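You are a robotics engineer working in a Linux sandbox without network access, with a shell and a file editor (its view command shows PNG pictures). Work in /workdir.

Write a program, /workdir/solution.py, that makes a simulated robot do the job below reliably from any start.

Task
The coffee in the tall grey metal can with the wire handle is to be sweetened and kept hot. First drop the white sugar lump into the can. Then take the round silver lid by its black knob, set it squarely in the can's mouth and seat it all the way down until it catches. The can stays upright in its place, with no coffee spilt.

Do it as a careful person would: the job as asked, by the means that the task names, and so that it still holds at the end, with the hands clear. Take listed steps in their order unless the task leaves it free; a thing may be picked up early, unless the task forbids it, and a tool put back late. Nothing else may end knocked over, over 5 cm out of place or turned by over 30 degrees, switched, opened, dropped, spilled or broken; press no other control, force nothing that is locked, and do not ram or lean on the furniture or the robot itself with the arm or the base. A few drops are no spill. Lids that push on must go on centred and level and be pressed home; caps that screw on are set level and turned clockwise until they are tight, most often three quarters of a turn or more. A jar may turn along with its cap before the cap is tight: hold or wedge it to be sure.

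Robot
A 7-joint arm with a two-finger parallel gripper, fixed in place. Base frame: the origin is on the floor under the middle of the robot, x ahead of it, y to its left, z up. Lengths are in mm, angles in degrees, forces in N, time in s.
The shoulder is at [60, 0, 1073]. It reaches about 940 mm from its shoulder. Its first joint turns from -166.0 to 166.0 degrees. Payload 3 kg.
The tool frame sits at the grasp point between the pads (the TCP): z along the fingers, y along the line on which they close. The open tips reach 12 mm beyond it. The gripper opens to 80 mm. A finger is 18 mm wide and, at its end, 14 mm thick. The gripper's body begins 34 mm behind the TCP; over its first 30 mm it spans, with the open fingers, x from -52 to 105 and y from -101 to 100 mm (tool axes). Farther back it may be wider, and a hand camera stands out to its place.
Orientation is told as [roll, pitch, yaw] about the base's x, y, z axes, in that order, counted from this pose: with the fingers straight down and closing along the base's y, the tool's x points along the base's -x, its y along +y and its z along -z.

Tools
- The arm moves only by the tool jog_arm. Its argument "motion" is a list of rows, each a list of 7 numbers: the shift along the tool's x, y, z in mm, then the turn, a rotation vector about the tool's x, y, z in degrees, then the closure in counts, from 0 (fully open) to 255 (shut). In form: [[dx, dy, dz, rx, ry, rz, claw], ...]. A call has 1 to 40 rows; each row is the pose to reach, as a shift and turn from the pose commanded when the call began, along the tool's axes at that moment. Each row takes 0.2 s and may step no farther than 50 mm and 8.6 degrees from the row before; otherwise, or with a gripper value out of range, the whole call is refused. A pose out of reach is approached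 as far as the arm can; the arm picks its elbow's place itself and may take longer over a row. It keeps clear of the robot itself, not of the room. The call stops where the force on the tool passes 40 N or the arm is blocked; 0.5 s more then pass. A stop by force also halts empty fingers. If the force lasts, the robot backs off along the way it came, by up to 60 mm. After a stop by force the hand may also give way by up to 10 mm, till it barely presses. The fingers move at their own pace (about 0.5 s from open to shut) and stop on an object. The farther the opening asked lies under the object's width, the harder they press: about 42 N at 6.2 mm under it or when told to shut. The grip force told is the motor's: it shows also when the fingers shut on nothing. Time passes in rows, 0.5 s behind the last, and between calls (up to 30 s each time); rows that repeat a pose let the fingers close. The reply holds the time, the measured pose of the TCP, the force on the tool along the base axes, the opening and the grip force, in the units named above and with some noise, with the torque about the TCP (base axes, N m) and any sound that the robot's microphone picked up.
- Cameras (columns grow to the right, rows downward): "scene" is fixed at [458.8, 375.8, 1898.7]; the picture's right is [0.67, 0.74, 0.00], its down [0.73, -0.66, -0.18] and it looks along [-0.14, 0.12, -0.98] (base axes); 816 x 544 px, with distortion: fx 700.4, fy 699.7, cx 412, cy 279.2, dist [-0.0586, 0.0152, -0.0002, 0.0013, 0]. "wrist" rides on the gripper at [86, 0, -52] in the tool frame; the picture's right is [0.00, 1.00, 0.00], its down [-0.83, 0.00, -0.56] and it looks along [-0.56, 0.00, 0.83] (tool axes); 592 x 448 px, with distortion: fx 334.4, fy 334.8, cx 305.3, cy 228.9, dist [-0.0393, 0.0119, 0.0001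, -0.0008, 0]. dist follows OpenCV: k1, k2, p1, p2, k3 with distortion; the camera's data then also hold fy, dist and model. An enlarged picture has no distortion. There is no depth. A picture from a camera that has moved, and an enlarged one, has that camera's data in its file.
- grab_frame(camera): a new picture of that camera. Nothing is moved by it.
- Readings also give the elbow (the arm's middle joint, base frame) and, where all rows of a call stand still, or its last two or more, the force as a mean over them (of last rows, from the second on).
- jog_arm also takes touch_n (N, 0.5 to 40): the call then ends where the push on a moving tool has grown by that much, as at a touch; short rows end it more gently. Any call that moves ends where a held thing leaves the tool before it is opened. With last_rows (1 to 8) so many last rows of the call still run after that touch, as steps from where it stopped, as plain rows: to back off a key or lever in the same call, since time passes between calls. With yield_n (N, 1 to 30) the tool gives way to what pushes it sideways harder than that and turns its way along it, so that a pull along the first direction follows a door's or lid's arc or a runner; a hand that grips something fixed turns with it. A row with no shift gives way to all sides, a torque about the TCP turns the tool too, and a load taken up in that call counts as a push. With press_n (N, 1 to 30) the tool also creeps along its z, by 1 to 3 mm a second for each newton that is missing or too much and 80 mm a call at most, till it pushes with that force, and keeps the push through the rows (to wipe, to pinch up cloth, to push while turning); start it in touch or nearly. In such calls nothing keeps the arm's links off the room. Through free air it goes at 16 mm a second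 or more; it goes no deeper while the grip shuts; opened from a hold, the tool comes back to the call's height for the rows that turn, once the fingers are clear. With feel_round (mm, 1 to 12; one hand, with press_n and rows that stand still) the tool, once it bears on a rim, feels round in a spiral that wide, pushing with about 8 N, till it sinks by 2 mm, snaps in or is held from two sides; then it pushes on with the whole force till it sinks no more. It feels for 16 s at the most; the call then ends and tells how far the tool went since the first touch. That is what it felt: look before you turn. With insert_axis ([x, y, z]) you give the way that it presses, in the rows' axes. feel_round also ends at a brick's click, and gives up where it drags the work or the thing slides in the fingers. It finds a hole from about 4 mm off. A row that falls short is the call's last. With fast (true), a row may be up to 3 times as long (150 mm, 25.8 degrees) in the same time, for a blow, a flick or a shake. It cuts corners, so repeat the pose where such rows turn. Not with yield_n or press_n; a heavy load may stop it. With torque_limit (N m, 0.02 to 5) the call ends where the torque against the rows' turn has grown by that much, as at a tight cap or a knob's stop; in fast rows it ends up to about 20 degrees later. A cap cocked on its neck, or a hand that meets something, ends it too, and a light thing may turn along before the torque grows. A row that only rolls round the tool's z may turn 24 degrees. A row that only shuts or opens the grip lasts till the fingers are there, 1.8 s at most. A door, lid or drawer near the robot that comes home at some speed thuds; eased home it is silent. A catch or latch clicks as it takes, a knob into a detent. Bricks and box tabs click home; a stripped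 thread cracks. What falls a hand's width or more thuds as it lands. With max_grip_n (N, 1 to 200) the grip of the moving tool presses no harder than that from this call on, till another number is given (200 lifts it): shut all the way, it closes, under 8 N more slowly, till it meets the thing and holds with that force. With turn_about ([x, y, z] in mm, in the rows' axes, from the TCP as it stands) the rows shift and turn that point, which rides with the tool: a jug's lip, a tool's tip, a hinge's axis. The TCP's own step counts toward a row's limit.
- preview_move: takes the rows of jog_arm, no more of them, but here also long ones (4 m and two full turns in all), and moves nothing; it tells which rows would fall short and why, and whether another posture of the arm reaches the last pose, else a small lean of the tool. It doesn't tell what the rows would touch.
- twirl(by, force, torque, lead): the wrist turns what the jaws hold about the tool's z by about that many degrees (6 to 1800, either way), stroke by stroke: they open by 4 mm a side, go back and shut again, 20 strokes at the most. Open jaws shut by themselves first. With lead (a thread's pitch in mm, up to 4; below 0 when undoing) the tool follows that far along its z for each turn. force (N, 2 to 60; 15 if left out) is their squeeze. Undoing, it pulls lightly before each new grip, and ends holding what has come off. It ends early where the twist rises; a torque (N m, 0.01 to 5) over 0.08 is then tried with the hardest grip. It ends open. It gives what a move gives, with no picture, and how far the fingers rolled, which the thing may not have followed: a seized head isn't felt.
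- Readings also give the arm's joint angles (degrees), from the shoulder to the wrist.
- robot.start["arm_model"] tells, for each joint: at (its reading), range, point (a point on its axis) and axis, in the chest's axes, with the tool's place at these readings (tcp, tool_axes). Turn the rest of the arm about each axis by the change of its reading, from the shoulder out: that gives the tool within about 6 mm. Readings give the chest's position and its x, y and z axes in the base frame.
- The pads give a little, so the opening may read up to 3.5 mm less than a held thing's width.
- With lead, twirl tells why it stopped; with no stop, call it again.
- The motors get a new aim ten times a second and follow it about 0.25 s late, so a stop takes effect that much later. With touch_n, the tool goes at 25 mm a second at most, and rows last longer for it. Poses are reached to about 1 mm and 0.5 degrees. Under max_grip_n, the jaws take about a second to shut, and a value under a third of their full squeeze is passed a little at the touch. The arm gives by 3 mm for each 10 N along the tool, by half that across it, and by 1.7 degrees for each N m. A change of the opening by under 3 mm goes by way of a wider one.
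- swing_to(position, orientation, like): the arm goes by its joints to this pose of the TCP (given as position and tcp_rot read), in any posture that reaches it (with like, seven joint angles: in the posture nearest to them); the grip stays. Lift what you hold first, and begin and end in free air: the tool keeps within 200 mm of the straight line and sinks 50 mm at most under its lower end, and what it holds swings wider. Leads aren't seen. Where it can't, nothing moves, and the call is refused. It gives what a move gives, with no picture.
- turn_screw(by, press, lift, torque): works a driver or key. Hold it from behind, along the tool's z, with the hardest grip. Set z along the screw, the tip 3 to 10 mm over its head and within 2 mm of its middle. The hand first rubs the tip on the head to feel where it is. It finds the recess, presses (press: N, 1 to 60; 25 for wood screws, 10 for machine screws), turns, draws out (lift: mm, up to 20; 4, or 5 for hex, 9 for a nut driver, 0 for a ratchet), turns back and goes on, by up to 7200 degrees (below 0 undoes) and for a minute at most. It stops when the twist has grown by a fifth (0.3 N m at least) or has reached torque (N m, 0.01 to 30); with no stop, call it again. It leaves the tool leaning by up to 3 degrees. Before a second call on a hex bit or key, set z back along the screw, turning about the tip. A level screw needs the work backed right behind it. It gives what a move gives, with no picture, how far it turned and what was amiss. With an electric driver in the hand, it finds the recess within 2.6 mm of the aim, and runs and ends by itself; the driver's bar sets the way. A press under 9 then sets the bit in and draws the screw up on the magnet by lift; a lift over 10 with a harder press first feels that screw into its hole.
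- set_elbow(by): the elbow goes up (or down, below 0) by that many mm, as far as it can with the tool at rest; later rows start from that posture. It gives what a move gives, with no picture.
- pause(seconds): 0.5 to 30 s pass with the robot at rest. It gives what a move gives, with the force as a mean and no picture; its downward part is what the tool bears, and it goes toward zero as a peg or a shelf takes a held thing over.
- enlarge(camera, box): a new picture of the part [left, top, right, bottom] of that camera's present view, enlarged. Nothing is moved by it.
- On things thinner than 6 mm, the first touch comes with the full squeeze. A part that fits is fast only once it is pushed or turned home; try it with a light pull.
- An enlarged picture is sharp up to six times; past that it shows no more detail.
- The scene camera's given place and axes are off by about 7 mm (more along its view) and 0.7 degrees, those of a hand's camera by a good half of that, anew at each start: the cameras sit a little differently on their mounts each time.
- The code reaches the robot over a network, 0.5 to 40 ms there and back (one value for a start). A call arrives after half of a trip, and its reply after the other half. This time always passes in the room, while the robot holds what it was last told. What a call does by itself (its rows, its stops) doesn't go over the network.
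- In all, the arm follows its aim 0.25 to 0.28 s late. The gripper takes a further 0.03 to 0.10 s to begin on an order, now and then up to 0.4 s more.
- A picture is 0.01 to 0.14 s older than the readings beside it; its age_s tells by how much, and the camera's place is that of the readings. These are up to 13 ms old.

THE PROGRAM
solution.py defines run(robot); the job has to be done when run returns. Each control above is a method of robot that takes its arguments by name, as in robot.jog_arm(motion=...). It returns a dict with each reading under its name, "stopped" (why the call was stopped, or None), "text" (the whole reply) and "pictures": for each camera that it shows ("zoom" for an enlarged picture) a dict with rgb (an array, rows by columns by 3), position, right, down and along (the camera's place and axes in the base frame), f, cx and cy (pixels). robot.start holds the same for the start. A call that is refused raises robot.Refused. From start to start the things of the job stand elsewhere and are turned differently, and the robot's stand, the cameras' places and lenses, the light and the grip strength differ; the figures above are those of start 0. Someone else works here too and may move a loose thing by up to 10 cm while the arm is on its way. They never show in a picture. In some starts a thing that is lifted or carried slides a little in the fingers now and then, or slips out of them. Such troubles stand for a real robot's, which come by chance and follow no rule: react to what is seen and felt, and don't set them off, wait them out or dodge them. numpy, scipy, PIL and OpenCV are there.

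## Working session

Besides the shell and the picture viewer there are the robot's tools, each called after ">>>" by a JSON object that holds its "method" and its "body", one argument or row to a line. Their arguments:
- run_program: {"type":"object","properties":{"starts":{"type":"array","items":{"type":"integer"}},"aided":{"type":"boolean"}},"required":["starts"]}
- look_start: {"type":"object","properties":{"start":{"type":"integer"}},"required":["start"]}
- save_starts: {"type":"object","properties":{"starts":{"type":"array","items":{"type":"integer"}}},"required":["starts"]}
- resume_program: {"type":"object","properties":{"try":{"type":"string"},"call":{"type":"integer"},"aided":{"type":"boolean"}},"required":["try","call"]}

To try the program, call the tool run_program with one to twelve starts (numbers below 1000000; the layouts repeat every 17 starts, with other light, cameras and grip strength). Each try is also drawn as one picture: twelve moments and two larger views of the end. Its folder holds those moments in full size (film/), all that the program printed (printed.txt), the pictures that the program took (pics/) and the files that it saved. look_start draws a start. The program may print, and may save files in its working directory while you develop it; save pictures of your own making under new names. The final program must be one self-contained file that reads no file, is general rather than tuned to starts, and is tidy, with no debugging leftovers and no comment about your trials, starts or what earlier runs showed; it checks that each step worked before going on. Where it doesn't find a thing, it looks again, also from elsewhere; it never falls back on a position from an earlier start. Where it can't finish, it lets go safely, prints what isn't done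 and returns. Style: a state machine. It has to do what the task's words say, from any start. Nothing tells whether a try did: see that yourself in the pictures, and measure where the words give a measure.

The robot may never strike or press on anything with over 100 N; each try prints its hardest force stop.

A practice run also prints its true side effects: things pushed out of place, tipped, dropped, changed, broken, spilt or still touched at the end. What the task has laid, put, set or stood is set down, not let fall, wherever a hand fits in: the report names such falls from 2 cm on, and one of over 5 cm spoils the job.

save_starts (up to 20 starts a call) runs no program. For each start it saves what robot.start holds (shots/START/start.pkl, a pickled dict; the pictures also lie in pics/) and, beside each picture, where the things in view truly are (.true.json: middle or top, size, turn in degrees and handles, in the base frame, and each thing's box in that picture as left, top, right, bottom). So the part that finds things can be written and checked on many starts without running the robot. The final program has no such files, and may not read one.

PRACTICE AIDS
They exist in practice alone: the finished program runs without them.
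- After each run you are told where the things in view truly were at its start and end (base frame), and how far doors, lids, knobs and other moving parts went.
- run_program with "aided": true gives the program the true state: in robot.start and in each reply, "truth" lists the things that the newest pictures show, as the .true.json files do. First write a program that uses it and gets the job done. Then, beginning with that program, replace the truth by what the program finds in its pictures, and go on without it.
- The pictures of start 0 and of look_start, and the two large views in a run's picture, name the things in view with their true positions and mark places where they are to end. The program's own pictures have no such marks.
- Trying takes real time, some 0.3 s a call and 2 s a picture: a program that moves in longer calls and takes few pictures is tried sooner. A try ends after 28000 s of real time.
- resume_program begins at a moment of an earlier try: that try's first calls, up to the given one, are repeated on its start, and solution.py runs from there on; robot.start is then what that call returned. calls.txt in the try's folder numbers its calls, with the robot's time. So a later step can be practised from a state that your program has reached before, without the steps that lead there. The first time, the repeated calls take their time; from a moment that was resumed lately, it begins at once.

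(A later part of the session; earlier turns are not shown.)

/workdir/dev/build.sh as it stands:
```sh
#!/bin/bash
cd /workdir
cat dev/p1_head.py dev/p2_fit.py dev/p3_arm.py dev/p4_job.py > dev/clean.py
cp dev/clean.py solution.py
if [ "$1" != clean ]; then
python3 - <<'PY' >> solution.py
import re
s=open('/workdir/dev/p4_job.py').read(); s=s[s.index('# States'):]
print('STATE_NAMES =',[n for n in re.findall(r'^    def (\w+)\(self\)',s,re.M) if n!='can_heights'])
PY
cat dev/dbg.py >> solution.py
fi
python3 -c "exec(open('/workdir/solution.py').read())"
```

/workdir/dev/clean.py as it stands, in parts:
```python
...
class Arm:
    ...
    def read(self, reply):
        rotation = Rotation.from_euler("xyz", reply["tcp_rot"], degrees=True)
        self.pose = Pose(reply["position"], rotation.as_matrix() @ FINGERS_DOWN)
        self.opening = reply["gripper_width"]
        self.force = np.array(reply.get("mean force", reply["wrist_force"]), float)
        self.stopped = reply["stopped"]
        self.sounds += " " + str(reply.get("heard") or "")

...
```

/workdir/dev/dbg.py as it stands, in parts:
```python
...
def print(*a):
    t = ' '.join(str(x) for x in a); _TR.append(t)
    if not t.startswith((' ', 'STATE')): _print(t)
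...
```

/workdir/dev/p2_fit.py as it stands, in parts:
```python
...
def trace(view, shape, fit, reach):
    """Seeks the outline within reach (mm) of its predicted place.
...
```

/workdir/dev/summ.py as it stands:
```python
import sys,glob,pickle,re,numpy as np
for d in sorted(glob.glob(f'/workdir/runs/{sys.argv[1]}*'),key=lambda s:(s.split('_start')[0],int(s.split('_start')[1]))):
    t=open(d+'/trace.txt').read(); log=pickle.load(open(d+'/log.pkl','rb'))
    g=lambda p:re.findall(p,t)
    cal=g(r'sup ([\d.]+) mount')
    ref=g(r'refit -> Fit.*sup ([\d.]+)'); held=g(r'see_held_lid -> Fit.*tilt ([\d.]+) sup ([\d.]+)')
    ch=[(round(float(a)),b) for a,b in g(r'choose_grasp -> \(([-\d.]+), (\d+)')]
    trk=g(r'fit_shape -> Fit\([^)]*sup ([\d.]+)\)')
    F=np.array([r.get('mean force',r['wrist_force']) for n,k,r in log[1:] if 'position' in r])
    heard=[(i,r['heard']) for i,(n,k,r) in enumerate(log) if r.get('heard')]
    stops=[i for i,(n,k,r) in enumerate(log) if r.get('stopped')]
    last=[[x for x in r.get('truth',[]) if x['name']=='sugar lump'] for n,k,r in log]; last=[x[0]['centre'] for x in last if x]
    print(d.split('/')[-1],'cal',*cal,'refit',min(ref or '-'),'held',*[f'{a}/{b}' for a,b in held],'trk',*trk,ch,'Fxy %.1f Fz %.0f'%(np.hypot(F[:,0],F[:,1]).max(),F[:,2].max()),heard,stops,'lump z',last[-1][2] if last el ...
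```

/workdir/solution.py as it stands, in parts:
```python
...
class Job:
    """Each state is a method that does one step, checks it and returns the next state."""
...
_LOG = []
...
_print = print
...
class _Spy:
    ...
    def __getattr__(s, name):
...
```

>>> {"method": "run_program", "body": {
  "starts": [20,21,22,23,24,25,26,27,28,29,30,31]
}}

```text
start 20: the program ran to its end; ended at 73 s after 47 calls; force stops 0; side effects: none; picture: runs/017_start20/film.png
truly, at the start (base frame, mm): sugar lump middle [276.0, 564.0, 857.0], turned 84.0 degrees; milk can middle [523.0, 512.0, 997.0], turned -135.0 degrees
truly, at the end (base frame, mm): milk can middle [523.0, 512.0, 997.0], turned -135.0 degrees; milk can lid middle [523.0, 512.0, 1098.0], turned -147.0 degrees; milk can bail middle [590.0, 445.0, 1048.0], turned to -100.0 degrees (shut -100.0, open 0.0); medium ring knob middle [519.0, 335.0, 876.0], turned to 0.0 degrees (shut 0.0, open 170.0)
truly, parts that move: milk can bail turns from -100 (shut) to 0 (open) degrees: -100 at the start, -100 to -100 on the way, -100 at the end; medium ring knob turns from 0 (shut) to 170 (open) degrees: 0 at the start, 0 to 0 on the way, 0 at the end; large ring knob turns from 0 (shut) to 170 (open) degrees: 0 at the start, 0 to 0 on the way, 0 at the end; wok ring knob turns from 0 (shut) to 170 (open) degrees: 0 at the start, 0 to 0 on the way, 0 at the end; simmer ring knob turns from 0 (shut) to 170 (open) degrees: 0 at the start, 0 to 0 on the way, 0 at the end; lighter button slides from 0 (shut) to 4 (open) mm: -0 at the start, -0 to -0 on the way, -0 at the end; crockery cupboard right drawer slides from 0 (shut) to 359 (open) mm: 0 at the start, 0 to 0 on the way, 0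 at the end; press ram slides from 0 (shut) to 93 (open) mm: 0 at the start, 0 to 0 on the way, 0 at the end
Done: the sugar is in the coffee and the lid has caught.
survey measure_can look_down reach grasp carry drop_lump sweeten_done look_down reach grasp carry align_lid press_lid release_lid withdraw

start 21: the program ran to its end; ended at 71 s after 47 calls; force stops 0; side effects: none; picture: runs/017_start21/film.png
truly, at the start (base frame, mm): sugar lump middle [458.0, 631.0, 857.0], turned 97.0 degrees; milk can middle [523.0, 441.0, 997.0], turned -135.0 degrees
truly, at the end (base frame, mm): milk can middle [522.0, 441.0, 997.0], turned -135.0 degrees; milk can lid middle [522.0, 441.0, 1098.0], turned -147.0 degrees; milk can bail middle [589.0, 374.0, 1048.0], turned to -100.0 degrees (shut -100.0, open 0.0); medium ring knob middle [519.0, 264.0, 876.0], turned to 0.0 degrees (shut 0.0, open 170.0)
truly, parts that move: milk can bail turns from -100 (shut) to 0 (open) degrees: -100 at the start, -100 to -100 on the way, -100 at the end; medium ring knob turns from 0 (shut) to 170 (open) degrees: 0 at the start, 0 to 0 on the way, 0 at the end; large ring knob turns from 0 (shut) to 170 (open) degrees: 0 at the start, 0 to 0 on the way, 0 at the end; wok ring knob turns from 0 (shut) to 170 (open) degrees: 0 at the start, 0 to 0 on the way, 0 at the end; simmer ring knob turns from 0 (shut) to 170 (open) degrees: 0 at the start, 0 to 0 on the way, 0 at the end; lighter button slides from 0 (shut) to 4 (open) mm: -0 at the start, -0 to -0 on the way, -0 at the end; crockery cupboard right drawer slides from 0 (shut) to 359 (open) mm: 0 at the start, 0 to 0 on the way, 0 at the end
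Done: the sugar is in the coffee and the lid has caught.
survey measure_can look_down reach grasp carry drop_lump sweeten_done look_down reach grasp carry align_lid press_lid release_lid withdraw

start 22: the program ran to its end; ended at 71 s after 45 calls; force stops 0; side effects: none; picture: runs/017_start22/film.png
truly, at the start (base frame, mm): sugar lump middle [314.0, 506.0, 857.0], turned -140.0 degrees; milk can middle [523.0, 512.0, 997.0], turned -135.0 degrees
truly, at the end (base frame, mm): milk can middle [523.0, 512.0, 997.0], turned -135.0 degrees; milk can lid middle [523.0, 512.0, 1098.0], turned -149.0 degrees; milk can bail middle [590.0, 445.0, 1048.0], turned to -100.0 degrees (shut -100.0, open 0.0); medium ring knob middle [519.0, 335.0, 876.0], turned to 0.0 degrees (shut 0.0, open 170.0)
truly, parts that move: milk can bail turns from -100 (shut) to 0 (open) degrees: -100 at the start, -100 to -100 on the way, -100 at the end; medium ring knob turns from 0 (shut) to 170 (open) degrees: 0 at the start, 0 to 0 on the way, 0 at the end; large ring knob turns from 0 (shut) to 170 (open) degrees: 0 at the start, 0 to 0 on the way, 0 at the end; wok ring knob turns from 0 (shut) to 170 (open) degrees: 0 at the start, 0 to 0 on the way, 0 at the end; simmer ring knob turns from 0 (shut) to 170 (open) degrees: 0 at the start, 0 to 0 on the way, 0 at the end; lighter button slides from 0 (shut) to 4 (open) mm: -0 at the start, -0 to -0 on the way, -0 at the end; pot cupboard left door turns from 0 (shut) to 100 (open) degrees: 0 at the start, 0 to 0 on the way, 0 at the end; crockery cupboard right drawer slides from 0 (shut) to 359 (open) mm: 0 at the start, 0 to 0 on the way, 0 at the end
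Done: the sugar is in the coffee and the lid has caught.
survey measure_can look_down reach grasp carry drop_lump sweeten_done look_down reach grasp carry align_lid press_lid release_lid withdraw

start 23: the program ran to its end; ended at 70 s after 46 calls; force stops 0; side effects: none; picture: runs/017_start23/film.png
truly, at the start (base frame, mm): sugar lump middle [405.0, 735.0, 857.0], turned 85.0 degrees; milk can middle [559.0, 477.0, 997.0], turned -135.0 degrees; milk can bail middle [626.0, 410.0, 1048.0], turned to -100.0 degrees (shut -100.0, open 0.0)
truly, at the end (base frame, mm): milk can middle [558.0, 477.0, 997.0], turned -135.0 degrees; milk can lid middle [558.0, 477.0, 1098.0], turned -149.0 degrees; milk can bail middle [625.0, 410.0, 1048.0], turned to -100.0 degrees (shut -100.0, open 0.0); medium ring knob middle [554.0, 300.0, 876.0], turned to 0.0 degrees (shut 0.0, open 170.0)
truly, parts that move: milk can bail turns from -100 (shut) to 0 (open) degrees: -100 at the start, -100 to -100 on the way, -100 at the end; medium ring knob turns from 0 (shut) to 170 (open) degrees: 0 at the start, 0 to 0 on the way, 0 at the end; large ring knob turns from 0 (shut) to 170 (open) degrees: 0 at the start, 0 to 0 on the way, 0 at the end; wok ring knob turns from 0 (shut) to 170 (open) degrees: 0 at the start, 0 to 0 on the way, 0 at the end; simmer ring knob turns from 0 (shut) to 170 (open) degrees: 0 at the start, 0 to 0 on the way, 0 at the end; lighter button slides from 0 (shut) to 4 (open) mm: -0 at the start, -0 to -0 on the way, -0 at the end; flask pump slides from 0 (shut) to 22 (open) mm: -0 at the start, -0 to -0 on the way, -0 at the end; press ram slides from 0 (shut) to 93 (open) mm: 0 at the start, 0 to 0 on the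 way, 0 at the end
Done: the sugar is in the coffee and the lid has caught.
survey measure_can look_down reach grasp carry drop_lump sweeten_done look_down reach grasp carry align_lid press_lid release_lid withdraw

start 24: the program ran to its end; ended at 73 s after 48 calls; force stops 0; side effects: none; picture: runs/017_start24/film.png
truly, at the start (base frame, mm): sugar lump middle [187.0, 607.0, 857.0], turned -7.0 degrees; milk can middle [488.0, 477.0, 997.0], turned -135.0 degrees; milk can bail middle [555.0, 410.0, 1048.0], turned to -100.0 degrees (shut -100.0, open 0.0); medium ring knob middle [484.0, 299.0, 876.0], turned to 0.0 degrees (shut 0.0, open 170.0); large ring knob middle [534.0, 249.0, 876.0], turned to 0.0 degrees (shut 0.0, open 170.0); wok ring knob middle [585.0, 199.0, 876.0], turned to 0.0 degrees (shut 0.0, open 170.0)
truly, at the end (base frame, mm): milk can middle [488.0, 476.0, 997.0], turned -135.0 degrees; milk can lid middle [488.0, 476.0, 1098.0], turned -164.0 degrees; milk can bail middle [555.0, 409.0, 1048.0], turned to -100.0 degrees (shut -100.0, open 0.0); medium ring knob middle [484.0, 299.0, 876.0], turned to 0.0 degrees (shut 0.0, open 170.0)
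truly, parts that move: milk can bail turns from -100 (shut) to 0 (open) degrees: -100 at the start, -100 to -100 on the way, -100 at the end; medium ring knob turns from 0 (shut) to 170 (open) degrees: 0 at the start, 0 to 0 on the way, 0 at the end; large ring knob turns from 0 (shut) to 170 (open) degrees: 0 at the start, 0 to 0 on the way, 0 at the end; wok ring knob turns from 0 (shut) to 170 (open) degrees: 0 at the start, 0 to 0 on the way, 0 at the end; simmer ring knob turns from 0 (shut) to 170 (open) degrees: 0 at the start, 0 to 0 on the way, 0 at the end; lighter button slides from 0 (shut) to 4 (open) mm: -0 at the start, -0 to -0 on the way, -0 at the end; crockery cupboard right drawer slides from 0 (shut) to 359 (open) mm: 0 at the start, 0 to 0 on the way, 0 at the end
Done: the sugar is in the coffee and the lid has caught.
survey measure_can look_down reach grasp carry drop_lump sweeten_done look_down reach grasp carry align_lid press_lid release_lid withdraw

start 25: the program ran to its end; ended at 69 s after 47 calls; force stops 0; side effects: none; picture: runs/017_start25/film.png
truly, at the start (base frame, mm): sugar lump middle [331.0, 734.0, 857.0], turned 175.0 degrees; milk can middle [488.0, 477.0, 997.0], turned -135.0 degrees
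truly, at the end (base frame, mm): milk can middle [488.0, 477.0, 997.0], turned -135.0 degrees; milk can lid middle [488.0, 477.0, 1098.0], turned -162.0 degrees; milk can bail middle [555.0, 410.0, 1048.0], turned to -100.0 degrees (shut -100.0, open 0.0); medium ring knob middle [484.0, 300.0, 876.0], turned to 0.0 degrees (shut 0.0, open 170.0)
truly, parts that move: milk can bail turns from -100 (shut) to 0 (open) degrees: -100 at the start, -100 to -100 on the way, -100 at the end; medium ring knob turns from 0 (shut) to 170 (open) degrees: 0 at the start, 0 to 0 on the way, 0 at the end; large ring knob turns from 0 (shut) to 170 (open) degrees: 0 at the start, 0 to 0 on the way, 0 at the end; wok ring knob turns from 0 (shut) to 170 (open) degrees: 0 at the start, 0 to 0 on the way, 0 at the end; simmer ring knob turns from 0 (shut) to 170 (open) degrees: 0 at the start, 0 to 0 on the way, 0 at the end; lighter button slides from 0 (shut) to 4 (open) mm: -0 at the start, -0 to -0 on the way, -0 at the end; flask pump slides from 0 (shut) to 22 (open) mm: -0 at the start, -0 to -0 on the way, -0 at the end; press ram slides from 0 (shut) to 93 (open) mm: 0 at the start, 0 to 0 on the way, 0 at the end
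Done: the sugar is in the coffee and the lid has caught.
survey measure_can look_down reach grasp carry drop_lump sweeten_done look_down reach grasp carry align_lid press_lid release_lid withdraw

start 26: the program ran to its end; ended at 76 s after 50 calls; force stops 0; side effects: none; picture: runs/017_start26/film.png
truly, at the start (base frame, mm): sugar lump middle [543.0, 246.0, 857.0], turned -35.0 degrees; milk can middle [682.0, -8.0, 997.0], turned 180.0 degrees
truly, at the end (base frame, mm): milk can middle [682.0, -8.0, 997.0], turned 180.0 degrees; milk can lid middle [682.0, -8.0, 1098.0], turned 149.0 degrees; milk can bail middle [682.0, -103.0, 1048.0], turned to -100.0 degrees (shut -100.0, open 0.0); medium ring knob middle [554.0, -131.0, 876.0], turned to 0.0 degrees (shut 0.0, open 170.0)
truly, parts that move: milk can bail turns from -100 (shut) to 0 (open) degrees: -100 at the start, -100 to -100 on the way, -100 at the end; medium ring knob turns from 0 (shut) to 170 (open) degrees: 0 at the start, 0 to 0 on the way, 0 at the end; large ring knob turns from 0 (shut) to 170 (open) degrees: 0 at the start, 0 to 0 on the way, 0 at the end; wok ring knob turns from 0 (shut) to 170 (open) degrees: 0 at the start, 0 to 0 on the way, 0 at the end; lighter button slides from 0 (shut) to 4 (open) mm: -0 at the start, -0 to -0 on the way, -0 at the end; simmer ring knob turns from 0 (shut) to 170 (open) degrees: 0 at the start, 0 to 0 on the way, 0 at the end; crockery cupboard right drawer slides from 0 (shut) to 359 (open) mm: 0 at the start, 0 to 0 on the way, 0 at the end; press ram slides from 0 (shut) to 93 (open) mm: 0 at the start, 0 to 0 on the way, 0 at the end
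Done: the sugar is in the coffee and the lid has caught.
survey measure_can look_down reach grasp carry drop_lump sweeten_done look_down reach grasp carry align_lid press_lid release_lid withdraw

start 27: the program ran to its end; ended at 73 s after 49 calls; force stops 0; side effects: none; picture: runs/017_start27/film.png
truly, at the start (base frame, mm): sugar lump middle [419.0, 544.0, 857.0], turned 74.0 degrees; milk can middle [488.0, 406.0, 997.0], turned -135.0 degrees; milk can bail middle [555.0, 339.0, 1048.0], turned to -100.0 degrees (shut -100.0, open 0.0)
truly, at the end (base frame, mm): milk can middle [488.0, 406.0, 997.0], turned -135.0 degrees; milk can lid middle [488.0, 406.0, 1098.0], turned -152.0 degrees; milk can bail middle [555.0, 339.0, 1048.0], turned to -100.0 degrees (shut -100.0, open 0.0); medium ring knob middle [484.0, 229.0, 876.0], turned to 0.0 degrees (shut 0.0, open 170.0)
truly, parts that move: milk can bail turns from -100 (shut) to 0 (open) degrees: -100 at the start, -100 to -100 on the way, -100 at the end; medium ring knob turns from 0 (shut) to 170 (open) degrees: 0 at the start, 0 to 0 on the way, 0 at the end; large ring knob turns from 0 (shut) to 170 (open) degrees: 0 at the start, 0 to 0 on the way, 0 at the end; wok ring knob turns from 0 (shut) to 170 (open) degrees: 0 at the start, 0 to 0 on the way, 0 at the end; simmer ring knob turns from 0 (shut) to 170 (open) degrees: 0 at the start, 0 to 0 on the way, 0 at the end; lighter button slides from 0 (shut) to 4 (open) mm: -0 at the start, -0 to -0 on the way, -0 at the end; flask pump slides from 0 (shut) to 22 (open) mm: -0 at the start, -0 to -0 on the way, -0 at the end; crockery cupboard right drawer slides from 0 (shut) to 359 (open) mm: 0 at the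 start, 0 to 0 on the way, 0 at the end
Done: the sugar is in the coffee and the lid has caught.
survey measure_can look_down reach grasp carry drop_lump sweeten_done look_down reach grasp carry align_lid press_lid release_lid withdraw

start 28: the program ran to its end; ended at 74 s after 48 calls; force stops 0; side effects: none; picture: runs/017_start28/film.png
truly, at the start (base frame, mm): sugar lump middle [347.0, 480.0, 857.0], turned -151.0 degrees; milk can middle [523.0, 441.0, 997.0], turned -135.0 degrees
truly, at the end (base frame, mm): milk can middle [523.0, 441.0, 997.0], turned -135.0 degrees; milk can lid middle [523.0, 441.0, 1098.0], turned -148.0 degrees; milk can bail middle [590.0, 374.0, 1048.0], turned to -100.0 degrees (shut -100.0, open 0.0); medium ring knob middle [519.0, 264.0, 876.0], turned to 0.0 degrees (shut 0.0, open 170.0)
truly, parts that move: milk can bail turns from -100 (shut) to 0 (open) degrees: -100 at the start, -100 to -100 on the way, -100 at the end; medium ring knob turns from 0 (shut) to 170 (open) degrees: 0 at the start, 0 to 0 on the way, 0 at the end; large ring knob turns from 0 (shut) to 170 (open) degrees: 0 at the start, 0 to 0 on the way, 0 at the end; wok ring knob turns from 0 (shut) to 170 (open) degrees: 0 at the start, 0 to 0 on the way, 0 at the end; lighter button slides from 0 (shut) to 4 (open) mm: -0 at the start, -0 to -0 on the way, -0 at the end; simmer ring knob turns from 0 (shut) to 170 (open) degrees: 0 at the start, 0 to 0 on the way, 0 at the end; flask pump slides from 0 (shut) to 22 (open) mm: -0 at the start, -0 to -0 on the way, -0 at the end; crockery cupboard right drawer slides from 0 (shut) to 359 (open) mm: 0 at the start, 0 to 0 on the way, 0 at the end
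Done: the sugar is in the coffee and the lid has caught.
survey measure_can look_down reach grasp carry drop_lump sweeten_done look_down reach grasp carry align_lid press_lid release_lid withdraw

start 29: the program ran to its end; ended at 73 s after 46 calls; force stops 0; side effects: none; picture: runs/017_start29/film.png
truly, at the start (base frame, mm): sugar lump middle [155.0, 619.0, 857.0], turned -58.0 degrees; milk can middle [453.0, 441.0, 997.0], turned -135.0 degrees
truly, at the end (base frame, mm): milk can middle [452.0, 441.0, 997.0], turned -135.0 degrees; milk can lid middle [452.0, 441.0, 1098.0], turned -161.0 degrees; milk can bail middle [519.0, 374.0, 1048.0], turned to -100.0 degrees (shut -100.0, open 0.0); medium ring knob middle [448.0, 264.0, 876.0], turned to 0.0 degrees (shut 0.0, open 170.0)
truly, parts that move: milk can bail turns from -100 (shut) to 0 (open) degrees: -100 at the start, -100 to -100 on the way, -100 at the end; medium ring knob turns from 0 (shut) to 170 (open) degrees: 0 at the start, 0 to 0 on the way, 0 at the end; large ring knob turns from 0 (shut) to 170 (open) degrees: 0 at the start, 0 to 0 on the way, 0 at the end; wok ring knob turns from 0 (shut) to 170 (open) degrees: 0 at the start, 0 to 0 on the way, 0 at the end; simmer ring knob turns from 0 (shut) to 170 (open) degrees: 0 at the start, 0 to 0 on the way, 0 at the end; lighter button slides from 0 (shut) to 4 (open) mm: -0 at the start, -0 to -0 on the way, -0 at the end; flask pump slides from 0 (shut) to 22 (open) mm: -0 at the start, -0 to -0 on the way, -0 at the end; crockery cupboard right drawer slides from 0 (shut) to 359 (open) mm: 0 at the start, 0 to 0 on the way, 0 at the end
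Done: the sugar is in the coffee and the lid has caught.
survey measure_can look_down reach grasp carry drop_lump sweeten_done look_down reach grasp carry align_lid press_lid release_lid withdraw

start 30: the program ran to its end; ended at 73 s after 46 calls; force stops 0; side effects: none; picture: runs/017_start30/film.png
truly, at the start (base frame, mm): sugar lump middle [217.0, 730.0, 857.0], turned 19.0 degrees; milk can middle [453.0, 512.0, 997.0], turned -135.0 degrees; milk can bail middle [520.0, 445.0, 1048.0], turned to -100.0 degrees (shut -100.0, open 0.0)
truly, at the end (base frame, mm): milk can middle [452.0, 512.0, 997.0], turned -135.0 degrees; milk can lid middle [452.0, 512.0, 1098.0], turned -158.0 degrees; milk can bail middle [519.0, 445.0, 1048.0], turned to -100.0 degrees (shut -100.0, open 0.0); medium ring knob middle [448.0, 335.0, 876.0], turned to 0.0 degrees (shut 0.0, open 170.0)
truly, parts that move: milk can bail turns from -100 (shut) to 0 (open) degrees: -100 at the start, -100 to -100 on the way, -100 at the end; medium ring knob turns from 0 (shut) to 170 (open) degrees: 0 at the start, 0 to 0 on the way, 0 at the end; large ring knob turns from 0 (shut) to 170 (open) degrees: 0 at the start, 0 to 0 on the way, 0 at the end; wok ring knob turns from 0 (shut) to 170 (open) degrees: 0 at the start, 0 to 0 on the way, 0 at the end; simmer ring knob turns from 0 (shut) to 170 (open) degrees: 0 at the start, 0 to 0 on the way, 0 at the end; lighter button slides from 0 (shut) to 4 (open) mm: -0 at the start, -0 to -0 on the way, -0 at the end; flask pump slides from 0 (shut) to 22 (open) mm: -0 at the start, -0 to -0 on the way, -0 at the end; crockery cupboard right drawer slides from 0 (shut) to 359 (open) mm: 0 at the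 start, 0 to 0 on the way, 0 at the end
Done: the sugar is in the coffee and the lid has caught.
survey measure_can look_down reach grasp carry drop_lump sweeten_done look_down reach grasp carry align_lid press_lid release_lid withdraw

start 31: the program ran to its end; ended at 70 s after 45 calls; force stops 0; side effects: none; picture: runs/017_start31/film.png
truly, at the start (base frame, mm): sugar lump middle [288.0, 616.0, 857.0], turned 81.0 degrees; milk can middle [559.0, 477.0, 997.0], turned -135.0 degrees
truly, at the end (base frame, mm): milk can middle [559.0, 477.0, 997.0], turned -135.0 degrees; milk can lid middle [559.0, 477.0, 1098.0], turned -153.0 degrees; milk can bail middle [626.0, 410.0, 1048.0], turned to -100.0 degrees (shut -100.0, open 0.0); medium ring knob middle [554.0, 299.0, 876.0], turned to 0.0 degrees (shut 0.0, open 170.0)
truly, parts that move: milk can bail turns from -100 (shut) to 0 (open) degrees: -100 at the start, -100 to -100 on the way, -100 at the end; medium ring knob turns from 0 (shut) to 170 (open) degrees: 0 at the start, 0 to 0 on the way, 0 at the end; large ring knob turns from 0 (shut) to 170 (open) degrees: 0 at the start, 0 to 0 on the way, 0 at the end; wok ring knob turns from 0 (shut) to 170 (open) degrees: 0 at the start, 0 to 0 on the way, 0 at the end; lighter button slides from 0 (shut) to 4 (open) mm: -0 at the start, -0 to -0 on the way, -0 at the end; crockery cupboard right drawer slides from 0 (shut) to 359 (open) mm: 0 at the start, 0 to 0 on the way, 0 at the end; simmer ring knob turns from 0 (shut) to 170 (open) degrees: 0 at the start, 0 to 0 on the way, 0 at the end
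Done: the sugar is in the coffee and the lid has caught.
survey measure_can look_down reach grasp carry drop_lump sweeten_done look_down reach grasp carry align_lid press_lid release_lid withdraw
```

```bash
cd /workdir; python3 dev/summ.py 017 | cut -c1-150; cat > dev/moved.py <<'E'
import sys,glob,re,numpy as np
for d in sorted(sum((glob.glob(f'/workdir/runs/{a}*') for a in sys.argv[1:]),[])):
    t=open(d+'/trace.txt').read()
    P=lambda n:np.array([[float(x) for x in m.split()] for m in re.findall(n+r' -> Fit\(\[([^\]]*)\]',t)])
    o=[]
    for n in ('spot_lid','spot_lump'):
        p=P(n); o.append(np.round(np.hypot(*np.diff(p[:,:2],axis=0).T)).astype(int).tolist())
    if max(o[0][1:]+o[1][1:]+[0])>8 or max(o[0][:1]+o[1][:1]+[0])>32: print(d,o)
E
python3 dev/moved.py 014 015 016 017
```

```text
017_start20 cal 0.72 refit 0.92 held 0.8/0.85 0.2/0.81 0.1/0.81 trk 0.95 1.00 0.87 [(84, '0'), (60, '0')] Fxy 3.3 Fz 17 [(42, 'snap')] [41] lump z 
017_start21 cal 0.72 refit 0.94 held 5.6/0.87 0.2/0.83 0.1/0.85 trk 0.89 0.90 0.91 [(17, '0'), (60, '0')] Fxy 2.5 Fz 17 [(42, 'snap')] [41] lump z 
017_start22 cal 0.68 refit 0.89 held 4.6/0.90 0.3/0.86 0.5/0.86 trk 0.93 1.00 0.89 [(41, '0'), (60, '0')] Fxy 2.9 Fz 17 [(40, 'snap')] [39] lump z 
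017_start23 cal 0.75 refit 0.93 held 5.2/0.85 0.3/0.79 0.2/0.80 trk 0.91 1.00 0.86 [(85, '6'), (60, '0')] Fxy 3.5 Fz 17 [(41, 'snap')] [40] lump z 
017_start24 cal 0.69 refit 0.90 held 5.7/0.84 0.6/0.81 0.3/0.83 trk 0.97 1.00 0.86 [(83, '0'), (75, '0')] Fxy 3.0 Fz 18 [(43, 'snap')] [42] lump z 
017_start25 cal 0.65 refit 0.92 held 0.2/0.85 0.2/0.84 0.3/0.85 trk 0.98 0.95 0.88 [(85, '0'), (75, '0')] Fxy 2.9 Fz 17 [(42, 'snap')] [41] lump z 
017_start26 cal 0.68 refit 0.87 held 0.4/0.86 0.5/0.84 0.4/0.85 trk 0.93 0.93 0.87 [(54, '0'), (30, '0')] Fxy 2.3 Fz 17 [(45, 'snap')] [44] lump z 
017_start27 cal 0.72 refit 0.92 held 0.5/0.88 0.2/0.78 0.2/0.78 trk 0.88 0.96 0.87 [(-27, '6'), (60, '0')] Fxy 2.7 Fz 17 [(44, 'snap')] [43] lump z 
017_start28 cal 0.69 refit 0.90 held 0.3/0.81 0.5/0.83 0.2/0.84 trk 0.82 1.00 0.87 [(31, '0'), (60, '0')] Fxy 2.9 Fz 17 [(43, 'snap')] [42] lump z 
017_start29 cal 0.70 refit 0.92 held 0.6/0.86 0.2/0.79 0.3/0.82 trk 0.96 0.93 0.84 [(120, '0'), (75, '0')] Fxy 2.5 Fz 17 [(41, 'snap')] [40] lump z 
017_start30 cal 0.67 refit 0.69 held 0.7/0.88 0.6/0.87 0.2/0.86 trk 0.92 0.92 0.89 [(110, '0'), (75, '0')] Fxy 2.7 Fz 18 [(41, 'snap')] [40] lump z 
017_start31 cal 0.72 refit 0.90 held 0.6/0.88 0.3/0.86 0.2/0.86 trk 0.90 0.96 0.90 [(81, '0'), (60, '0')] Fxy 1.8 Fz 17 [(40, 'snap')] [39] lump z 
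```

```bash
cd /workdir; cat > dev/fault.py <<'E'

# ---- test harness: lets the held thing go once, somewhere on the carry
class _Slip(_Spy):
    def __init__(s, r):
        _Spy.__init__(s, r)
        s.rng = np.random.default_rng(int(r.start['pictures']['scene']['rgb'].sum()) + SEED)
        s.left = int(s.rng.integers(*ROWS)); s.fired = False
    def jog_arm(s, **k):
        call = _Spy.__getattr__(s, 'jog_arm')
        st = [t for t in _TR if t.startswith('STATE')][-1]
        if s.fired or not st.startswith(FAULT): return call(**k)
        rows = k['motion']; moving = len(rows) - 2
        if s.left >= moving:
            s.left -= moving; return call(**k)
        s.fired = True
        n = s.left
        call(motion=rows[:n] + [r[:6] + [140] for r in rows[n:n + 2]])
        rep = dict(call(motion=[[0, 0, 0, 0, 0, 0, 255]] * 2))
        rep['heard'] = ' '.join(str(l[2].get('heard') or '') for l in _LOG[-2:])
        rep['stopped'] = 'the held thing left the tool'
        print('SLIP at', rep['position'], rep['heard'], [(t['centre'], t.get('tilt')) for t in rep.get('truth', []) if t['name'].endswith(FAULT[0].split()[-1])])
        return rep
def run(robot):
    try: Job(_Slip(robot)).run()
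    finally:
        _pk.dump(_LOG, open('log.pkl', 'wb')); open('trace.txt', 'w').write('\n'.join(_TR) + '\n')
        _print(' '.join(t.split()[1] for t in _TR if t.startswith('STATE')))
E
cat > dev/slip.sh <<'E'
#!/bin/bash
# usage: slip.sh "sugar lump"|lid lo hi seed
cd /workdir; dev/build.sh
echo "FAULT=('STATE carry $1','STATE align_lid $1'); ROWS=($2,$3); SEED=$4" >> solution.py
cat dev/fault.py >> solution.py
E
chmod +x dev/slip.sh; dev/slip.sh "sugar lump" 1 17 0
```

```text
(no output)
```

>>> {"method": "run_program", "body": {
  "starts": [0,1,2,3,4,5,6,7],
  "aided": true
}}

```text
start 0: the program ran to its end; ended at 93 s after 56 calls; force stops 0; side effects: none; picture: runs/018_start0/film.png
truly, at the start (base frame, mm): sugar lump middle [238.0, 582.0, 857.0], turned -140.0 degrees; milk can middle [523.0, 512.0, 997.0], turned -135.0 degrees; milk can bail middle [590.0, 445.0, 1048.0], turned to -100.0 degrees (shut -100.0, open 0.0)
truly, at the end (base frame, mm): milk can middle [523.0, 512.0, 997.0], turned -135.0 degrees; milk can lid middle [523.0, 512.0, 1098.0], turned -149.0 degrees; milk can bail middle [590.0, 445.0, 1048.0], turned to -100.0 degrees (shut -100.0, open 0.0); medium ring knob middle [519.0, 335.0, 876.0], turned to 0.0 degrees (shut 0.0, open 170.0)
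truly, parts that move: milk can bail turns from -100 (shut) to 0 (open) degrees: -100 at the start, -100 to -100 on the way, -100 at the end; medium ring knob turns from 0 (shut) to 170 (open) degrees: 0 at the start, 0 to 0 on the way, 0 at the end; large ring knob turns from 0 (shut) to 170 (open) degrees: 0 at the start, 0 to 0 on the way, 0 at the end; wok ring knob turns from 0 (shut) to 170 (open) degrees: 0 at the start, 0 to 0 on the way, 0 at the end; lighter button slides from 0 (shut) to 4 (open) mm: -0 at the start, -0 to -0 on the way, -0 at the end; crockery cupboard right drawer slides from 0 (shut) to 359 (open) mm: 0 at the start, 0 to 0 on the way, 0 at the end; pot cupboard left door turns from 0 (shut) to 100 (open) degrees: 0 at the start, 0 to 0 on the way, 0 at the end; flask pump slides from 0 (shut) to 22 (open) mm: -0 at the start, -0 to -0 on the way, -0 at the end
SLIP at [417.6, 538.2, 1156.3] thud  [([368.0, 549.0, 857.0], 0)]
The sugar lump slipped out of the fingers.
Done: the sugar is in the coffee and the lid has caught.
survey measure_can look_down reach grasp carry lost look_down reach grasp carry drop_lump sweeten_done look_down reach grasp carry align_lid press_lid release_lid withdraw

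start 1: the program ran to its end; ended at 95 s after 57 calls; force stops 0; side effects: none; picture: runs/018_start1/film.png
truly, at the start (base frame, mm): sugar lump middle [262.0, 503.0, 857.0], turned 101.0 degrees; milk can middle [453.0, 512.0, 997.0], turned -135.0 degrees; milk can bail middle [520.0, 445.0, 1048.0], turned to -100.0 degrees (shut -100.0, open 0.0)
truly, at the end (base frame, mm): milk can middle [452.0, 512.0, 997.0], turned -135.0 degrees; milk can lid middle [452.0, 512.0, 1098.0], turned -160.0 degrees; milk can bail middle [519.0, 445.0, 1048.0], turned to -100.0 degrees (shut -100.0, open 0.0); medium ring knob middle [448.0, 335.0, 876.0], turned to 0.0 degrees (shut 0.0, open 170.0)
truly, parts that move: milk can bail turns from -100 (shut) to 0 (open) degrees: -100 at the start, -100 to -100 on the way, -100 at the end; medium ring knob turns from 0 (shut) to 170 (open) degrees: 0 at the start, 0 to 0 on the way, 0 at the end; large ring knob turns from 0 (shut) to 170 (open) degrees: 0 at the start, 0 to 0 on the way, 0 at the end; wok ring knob turns from 0 (shut) to 170 (open) degrees: 0 at the start, 0 to 0 on the way, 0 at the end; lighter button slides from 0 (shut) to 4 (open) mm: -0 at the start, -0 to -0 on the way, -0 at the end; flask pump slides from 0 (shut) to 22 (open) mm: -0 at the start, -0 to -0 on the way, -0 at the end; crockery cupboard right drawer slides from 0 (shut) to 359 (open) mm: 0 at the start, 0 to 0 on the way, 0 at the end
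SLIP at [421.6, 510.8, 1157.8] thud  [([283.0, 580.0, 859.0], 90)]
The sugar lump slipped out of the fingers.
Done: the sugar is in the coffee and the lid has caught.
survey measure_can look_down reach grasp carry lost look_down reach grasp carry drop_lump sweeten_done look_down reach grasp carry align_lid press_lid release_lid withdraw

start 2: the program ran to its end; ended at 91 s after 60 calls; force stops 1, the hardest at 40 N; side effects: none; picture: runs/018_start2/film.png
truly, at the start (base frame, mm): sugar lump middle [175.0, 669.0, 857.0], turned 148.0 degrees; milk can middle [452.0, 512.0, 997.0], turned -135.0 degrees; milk can bail middle [519.0, 445.0, 1048.0], turned to -100.0 degrees (shut -100.0, open 0.0)
truly, at the end (base frame, mm): milk can middle [452.0, 512.0, 997.0], turned -135.0 degrees; milk can lid middle [452.0, 512.0, 1098.0], turned -157.0 degrees; milk can bail middle [519.0, 445.0, 1048.0], turned to -100.0 degrees (shut -100.0, open 0.0); medium ring knob middle [448.0, 335.0, 876.0], turned to 0.0 degrees (shut 0.0, open 170.0)
truly, parts that move: milk can bail turns from -100 (shut) to 0 (open) degrees: -100 at the start, -100 to -100 on the way, -100 at the end; medium ring knob turns from 0 (shut) to 170 (open) degrees: 0 at the start, 0 to 0 on the way, 0 at the end; large ring knob turns from 0 (shut) to 170 (open) degrees: 0 at the start, 0 to 0 on the way, 0 at the end; wok ring knob turns from 0 (shut) to 170 (open) degrees: 0 at the start, 0 to 0 on the way, 0 at the end; simmer ring knob turns from 0 (shut) to 170 (open) degrees: 0 at the start, 0 to 0 on the way, 0 at the end; lighter button slides from 0 (shut) to 4 (open) mm: -0 at the start, -0 to -0 on the way, -0 at the end; crockery cupboard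 right drawer slides from 0 (shut) to 359 (open) mm: 0 at the start, 0 to 0 on the way, 0 at the end
SLIP at [177.1, 674.5, 1053.2] thud  [([179.0, 671.0, 857.0], 0)]
The sugar lump slipped out of the fingers.
Done: the sugar is in the coffee and the lid has caught.
survey measure_can look_down reach grasp carry lost look_down reach grasp carry drop_lump sweeten_done look_down reach grasp carry align_lid press_lid release_lid withdraw

start 3: the program ran to its end; ended at 95 s after 64 calls; force stops 0; side effects: none; picture: runs/018_start3/film.png
truly, at the start (base frame, mm): sugar lump middle [276.0, 564.0, 857.0], turned 84.0 degrees; milk can middle [523.0, 512.0, 997.0], turned -135.0 degrees
truly, at the end (base frame, mm): milk can middle [522.0, 512.0, 997.0], turned -135.0 degrees; milk can lid middle [522.0, 512.0, 1098.0], turned -143.0 degrees; milk can bail middle [589.0, 445.0, 1048.0], turned to -100.0 degrees (shut -100.0, open 0.0); medium ring knob middle [519.0, 335.0, 876.0], turned to 0.0 degrees (shut 0.0, open 170.0)
truly, parts that move: milk can bail turns from -100 (shut) to 0 (open) degrees: -100 at the start, -100 to -100 on the way, -100 at the end; medium ring knob turns from 0 (shut) to 170 (open) degrees: 0 at the start, 0 to 0 on the way, 0 at the end; large ring knob turns from 0 (shut) to 170 (open) degrees: 0 at the start, 0 to 0 on the way, 0 at the end; wok ring knob turns from 0 (shut) to 170 (open) degrees: 0 at the start, 0 to 0 on the way, 0 at the end; simmer ring knob turns from 0 (shut) to 170 (open) degrees: 0 at the start, 0 to 0 on the way, 0 at the end; lighter button slides from 0 (shut) to 4 (open) mm: -0 at the start, -0 to -0 on the way, -0 at the end; crockery cupboard right drawer slides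 from 0 (shut) to 359 (open) mm: 0 at the start, 0 to 0 on the way, 0 at the end; flask pump slides from 0 (shut) to 22 (open) mm: -0 at the start, -0 to -0 on the way, -0 at the end
SLIP at [347.7, 552.8, 1156.5] thud  [([286.0, 564.0, 857.0], 0)]
The sugar lump slipped out of the fingers.
Done: the sugar is in the coffee and the lid has caught.
survey measure_can look_down reach grasp carry lost look_down reach grasp carry drop_lump sweeten_done look_down reach grasp carry align_lid press_lid release_lid withdraw

start 4: the program ran to its end; ended at 74 s after 48 calls; force stops 0; side effects: none; picture: runs/018_start4/film.png
truly, at the start (base frame, mm): sugar lump middle [458.0, 631.0, 857.0], turned 97.0 degrees; milk can middle [523.0, 441.0, 997.0], turned -135.0 degrees
truly, at the end (base frame, mm): milk can middle [523.0, 441.0, 997.0], turned -135.0 degrees; milk can lid middle [523.0, 441.0, 1098.0], turned -152.0 degrees; milk can bail middle [590.0, 374.0, 1048.0], turned to -100.0 degrees (shut -100.0, open 0.0); medium ring knob middle [519.0, 264.0, 876.0], turned to 0.0 degrees (shut 0.0, open 170.0)
truly, parts that move: milk can bail turns from -100 (shut) to 0 (open) degrees: -100 at the start, -100 to -100 on the way, -100 at the end; medium ring knob turns from 0 (shut) to 170 (open) degrees: 0 at the start, 0 to 0 on the way, 0 at the end; large ring knob turns from 0 (shut) to 170 (open) degrees: 0 at the start, 0 to 0 on the way, 0 at the end; wok ring knob turns from 0 (shut) to 170 (open) degrees: 0 at the start, 0 to 0 on the way, 0 at the end; simmer ring knob turns from 0 (shut) to 170 (open) degrees: 0 at the start, 0 to 0 on the way, 0 at the end; flask pump slides from 0 (shut) to 22 (open) mm: -0 at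 the start, -0 to -0 on the way, -0 at the end; lighter button slides from 0 (shut) to 4 (open) mm: -0 at the start, -0 to -0 on the way, -0 at the end; crockery cupboard right drawer slides from 0 (shut) to 359 (open) mm: 0 at the start, 0 to 0 on the way, 0 at the end
Done: the sugar is in the coffee and the lid has caught.
survey measure_can look_down reach grasp carry drop_lump sweeten_done look_down reach grasp carry align_lid press_lid release_lid withdraw

start 5: the program ran to its end; ended at 101 s after 68 calls; force stops 0; side effects: none; picture: runs/018_start5/film.png
truly, at the start (base frame, mm): sugar lump middle [314.0, 506.0, 857.0], turned -140.0 degrees; milk can middle [523.0, 512.0, 997.0], turned -135.0 degrees
truly, at the end (base frame, mm): milk can middle [523.0, 512.0, 997.0], turned -135.0 degrees; milk can lid middle [523.0, 512.0, 1098.0], turned -147.0 degrees; milk can bail middle [590.0, 445.0, 1048.0], turned to -100.0 degrees (shut -100.0, open 0.0); medium ring knob middle [519.0, 335.0, 876.0], turned to 0.0 degrees (shut 0.0, open 170.0)
truly, parts that move: milk can bail turns from -100 (shut) to 0 (open) degrees: -100 at the start, -100 to -100 on the way, -100 at the end; medium ring knob turns from 0 (shut) to 170 (open) degrees: 0 at the start, 0 to 0 on the way, 0 at the end; large ring knob turns from 0 (shut) to 170 (open) degrees: 0 at the start, 0 to 0 on the way, 0 at the end; wok ring knob turns from 0 (shut) to 170 (open) degrees: 0 at the start, 0 to 0 on the way, 0 at the end; simmer ring knob turns from 0 (shut) to 170 (open) degrees: 0 at the start, 0 to 0 on the way, 0 at the end; lighter button slides from 0 (shut) to 4 (open) mm: -0 at the start, -0 to -0 on the way, -0 at the end; pot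 cupboard left door turns from 0 (shut) to 100 (open) degrees: 0 at the start, 0 to 0 on the way, 0 at the end; crockery cupboard right drawer slides from 0 (shut) to 359 (open) mm: 0 at the start, 0 to 0 on the way, 0 at the end
SLIP at [418.4, 508.2, 1159.3] thud  [([353.0, 527.0, 859.0], 90)]
The sugar lump slipped out of the fingers.
Done: the sugar is in the coffee and the lid has caught.
survey measure_can look_down reach grasp carry lost look_down reach grasp carry drop_lump sweeten_done look_down reach grasp carry align_lid press_lid release_lid withdraw

start 6: the program ran to its end; ended at 100 s after 64 calls; force stops 0; side effects: none; picture: runs/018_start6/film.png
truly, at the start (base frame, mm): sugar lump middle [405.0, 735.0, 857.0], turned 85.0 degrees; milk can middle [559.0, 477.0, 997.0], turned -135.0 degrees
truly, at the end (base frame, mm): milk can middle [559.0, 477.0, 997.0], turned -135.0 degrees; milk can lid middle [559.0, 477.0, 1098.0], turned -151.0 degrees; milk can bail middle [625.0, 410.0, 1048.0], turned to -100.0 degrees (shut -100.0, open 0.0); medium ring knob middle [554.0, 299.0, 876.0], turned to 0.0 degrees (shut 0.0, open 170.0)
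truly, parts that move: milk can bail turns from -100 (shut) to 0 (open) degrees: -100 at the start, -100 to -100 on the way, -100 at the end; medium ring knob turns from 0 (shut) to 170 (open) degrees: 0 at the start, 0 to 0 on the way, 0 at the end; large ring knob turns from 0 (shut) to 170 (open) degrees: 0 at the start, 0 to 0 on the way, 0 at the end; wok ring knob turns from 0 (shut) to 170 (open) degrees: 0 at the start, 0 to 0 on the way, 0 at the end; simmer ring knob turns from 0 (shut) to 170 (open) degrees: 0 at the start, 0 to 0 on the way, 0 at the end; lighter button slides from 0 (shut) to 4 (open) mm: -0 at the start, -0 to -0 on the way, -0 at the end; press ram slides from 0 (shut) to 93 (open) mm: 0 at the start, 0 to 0 on the way, 0 at the end; crockery cupboard right drawer slides from 0 (shut) to 359 (open) mm: 0 at the start, 0 to 0 on the way, 0 at the end
SLIP at [430.8, 623.0, 1156.4] thud  [([383.0, 710.0, 857.0], 0)]
The sugar lump slipped out of the fingers.
Done: the sugar is in the coffee and the lid has caught.
survey measure_can look_down reach grasp carry lost look_down search look_down reach grasp carry drop_lump sweeten_done look_down reach grasp carry align_lid press_lid release_lid withdraw

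start 7: the program ran to its end; ended at 91 s after 59 calls; force stops 0; side effects: none; picture: runs/018_start7/film.png
truly, at the start (base frame, mm): sugar lump middle [187.0, 607.0, 857.0], turned -7.0 degrees; milk can middle [488.0, 477.0, 997.0], turned -135.0 degrees
truly, at the end (base frame, mm): milk can middle [487.0, 477.0, 997.0], turned -135.0 degrees; milk can lid middle [487.0, 477.0, 1098.0], turned -162.0 degrees; milk can bail middle [554.0, 409.0, 1048.0], turned to -100.0 degrees (shut -100.0, open 0.0); medium ring knob middle [484.0, 299.0, 876.0], turned to 0.0 degrees (shut 0.0, open 170.0)
truly, parts that move: milk can bail turns from -100 (shut) to 0 (open) degrees: -100 at the start, -100 to -100 on the way, -100 at the end; medium ring knob turns from 0 (shut) to 170 (open) degrees: 0 at the start, 0 to 0 on the way, 0 at the end; large ring knob turns from 0 (shut) to 170 (open) degrees: 0 at the start, 0 to 0 on the way, 0 at the end; wok ring knob turns from 0 (shut) to 170 (open) degrees: 0 at the start, 0 to 0 on the way, 0 at the end; simmer ring knob turns from 0 (shut) to 170 (open) degrees: 0 at the start, 0 to 0 on the way, 0 at the end; lighter button slides from 0 (shut) to 4 (open) mm: -0 at the start, -0 to -0 on the way, -0 at the end; crockery cupboard right drawer slides from 0 (shut) to 359 (open) mm: 0 at the start, 0 to 0 on the way, 0 at the end
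SLIP at [188.5, 609.2, 952.1]   [([186.0, 608.0, 857.0], 0)]
The sugar lump slipped out of the fingers.
Done: the sugar is in the coffee and the lid has caught.
survey measure_can look_down reach grasp carry lost look_down reach grasp carry drop_lump sweeten_done look_down reach grasp carry align_lid press_lid release_lid withdraw
```

```bash
cd /workdir; grep -B12 -A8 "SLIP" runs/018_start2/trace.txt | cut -c1-250 | tail -16; grep -n "stopped" runs/018_start2/trace.txt | cut -c1-330; echo; grep -A16 "SLIP" runs/018_start6/trace.txt | cut -c1-150
```

```text
  #15 grab_frame {'camera': 'wrist'} [('lump', 175.0, 669.0, 857.0, 148.0, 0), ('can', 452.0, 512.0, 997.0, -135.0, 0), ('lid', 283.0, 679.0, 866.0, -135.0, 0)]
    refit -> Fit([176.1 670.7 856.2] yaw -32.2 tilt 0.0 sup 1.00)
STATE grasp sugar lump worktop 850.2 can [ 451.7  512.3 1081.9]
  #16 jog_arm 2 {'max_grip_n': 15.0} t=26.4 p=[175.1, 671.4, 864.3] r=[-0.1, -0.2, 57.9] F=[-0.01, 0.05, -0.21] w=17.4 g=13.5 stops so far: 1, the hardest at 40 N
STATE carry sugar lump worktop 850.2 can [ 451.7  512.3 1081.9]
  #17 jog_arm 6  t=28.1 p=[177.3, 674.5, 1052.9] r=[0.0, 0.1, 57.9] F=[0.3, 0.0, 0.1] w=36.5 g=0.1 heard: thud stops so far: 1, the hardest at 40 N
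  #18 jog_arm 2  t=30.4 p=[177.1, 674.5, 1053.2] r=[0.0, 0.1, 57.9] F=[0.04, -0.09, -0.09] w=0.0 g=27.6 stops so far: 1, the hardest at 40 N
SLIP at [177.1, 674.5, 1053.2] thud  [([179.0, 671.0, 857.0], 0)]
STATE lost sugar lump worktop 850.2 can [ 451.7  512.3 1081.9]
  #19 jog_arm 2  t=31.5 p=[177.1, 674.5, 1053.2] r=[0.0, 0.1, 57.9] F=[-0.17, -0.24, 0.09] w=34.2 g=0.1 stops so far: 1, the hardest at 40 N
The sugar lump slipped out of the fingers.
STATE look_down sugar lump worktop 850.2 can [ 451.7  512.3 1081.9]
  #20 jog_arm 5  t=33.0 p=[173.4, 669.9, 1156.5] r=[0.0, 0.1, 57.9] F=[-0.2, -0.69, 0.36] w=34.2 g=0.1 stops so far: 1, the hardest at 40 N
  #21 jog_arm 9  t=35.4 p=[191.1, 628.7, 1157.6] r=[0.0, 0.2, 110.1] F=[-0.14, -0.17, -0.05] w=80.0 g=0.1 stops so far: 1, the hardest at 40 N
  #22 grab_frame {'camera': 'wrist'} [('lump', 179.0, 671.0, 857.0, 145.0, 0), ('can', 452.0, 512.0, 997.0, -135.0, 0), ('lid', 283.0, 679.0, 866.0, -135.0, 0)]
    spot_lid -> Fit([282.2 679.4 875.8] yaw 0.0 tilt 0.6 sup 1.00)
26:  #13 jog_arm 13 {'touch_n': 3.0} t=23.2 p=[175.3, 670.3, 862.2] r=[0.0, -0.2, 57.9] F=[0.38, -2.84, 6.61] w=33.8 g=0.1 stops so far: 1, the hardest at 40 N stopped in row 13: the force on the tool passed its limit at 40 N (the readings are from after the stop); the commanded pose is now the measured one
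100:  #54 jog_arm 6 {'touch_n': 3.0} t=80.9 p=[451.6, 511.5, 1109.2] r=[-0.4, 0.8, 52.7] F=[0.3, -0.3, 0.6] w=21.8 g=39.3 stops so far: 1, the hardest at 40 N stopped in row 3: the force on the tool changed by as much as was asked; the commanded pose now lies on the row's line, as far along as the tool got

SLIP at [430.8, 623.0, 1156.4] thud  [([383.0, 710.0, 857.0], 0)]
STATE lost sugar lump worktop 852.6 can [ 557.8  476.  1083.1]
  #23 jog_arm 2  t=36.5 p=[430.8, 623.0, 1156.4] r=[0.3, -5.9, 73.8] F=[0.05, -0.07, 0.3] w=34.1 g=0.1
The sugar lump slipped out of the fingers.
STATE look_down sugar lump worktop 852.6 can [ 557.8  476.  1083.1]
  #24 jog_arm 5  t=38.0 p=[431.3, 577.6, 1158.9] r=[0.0, -0.1, 89.2] F=[-0.27, -0.41, -0.06] w=80.2 g=0.1
  #25 grab_frame {'camera': 'wrist'} [('lump', 383.0, 710.0, 857.0, 64.0, 0), ('can', 559.0, 477.0, 997.0, -135.0, 0), ('lid', 389.0, 643.0, 866.0, -1
    spot_lid -> Fit([387.8 640.1 879.5] yaw -0.0 tilt 0.3 sup 1.00)
    spot_lump -> None
    spot_lump -> None
    spot_lump -> None
STATE search sugar lump worktop 853.5 can [ 557.8  476.  1083.1]
  #26 grab_frame {'camera': 'scene'} [('lump', 383.0, 710.0, 857.0, 64.0, 0), ('can', 559.0, 477.0, 997.0, -135.0, 0), ('lid', 389.0, 643.0, 866.0, -1
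    spot_lump -> Fit([368.7 721.1 860.4] yaw -25.1 tilt 0.0 sup 1.00)
STATE look_down sugar lump worktop 853.5 can [ 557.8  476.  1083.1]
  #27 jog_arm 9  t=44.4 p=[327.2, 675.5, 1157.1] r=[0.1, -0.1, 36.8] F=[-0.43, 0.53, -0.08] w=80.2 g=0.1
  #28 grab_frame {'camera': 'wrist'} [('lump', 383.0, 710.0, 857.0, 64.0, 0), ('can', 559.0, 477.0, 997.0, -135.0, 0), ('lid', 389.0, 643.0, 866.0, -1
```

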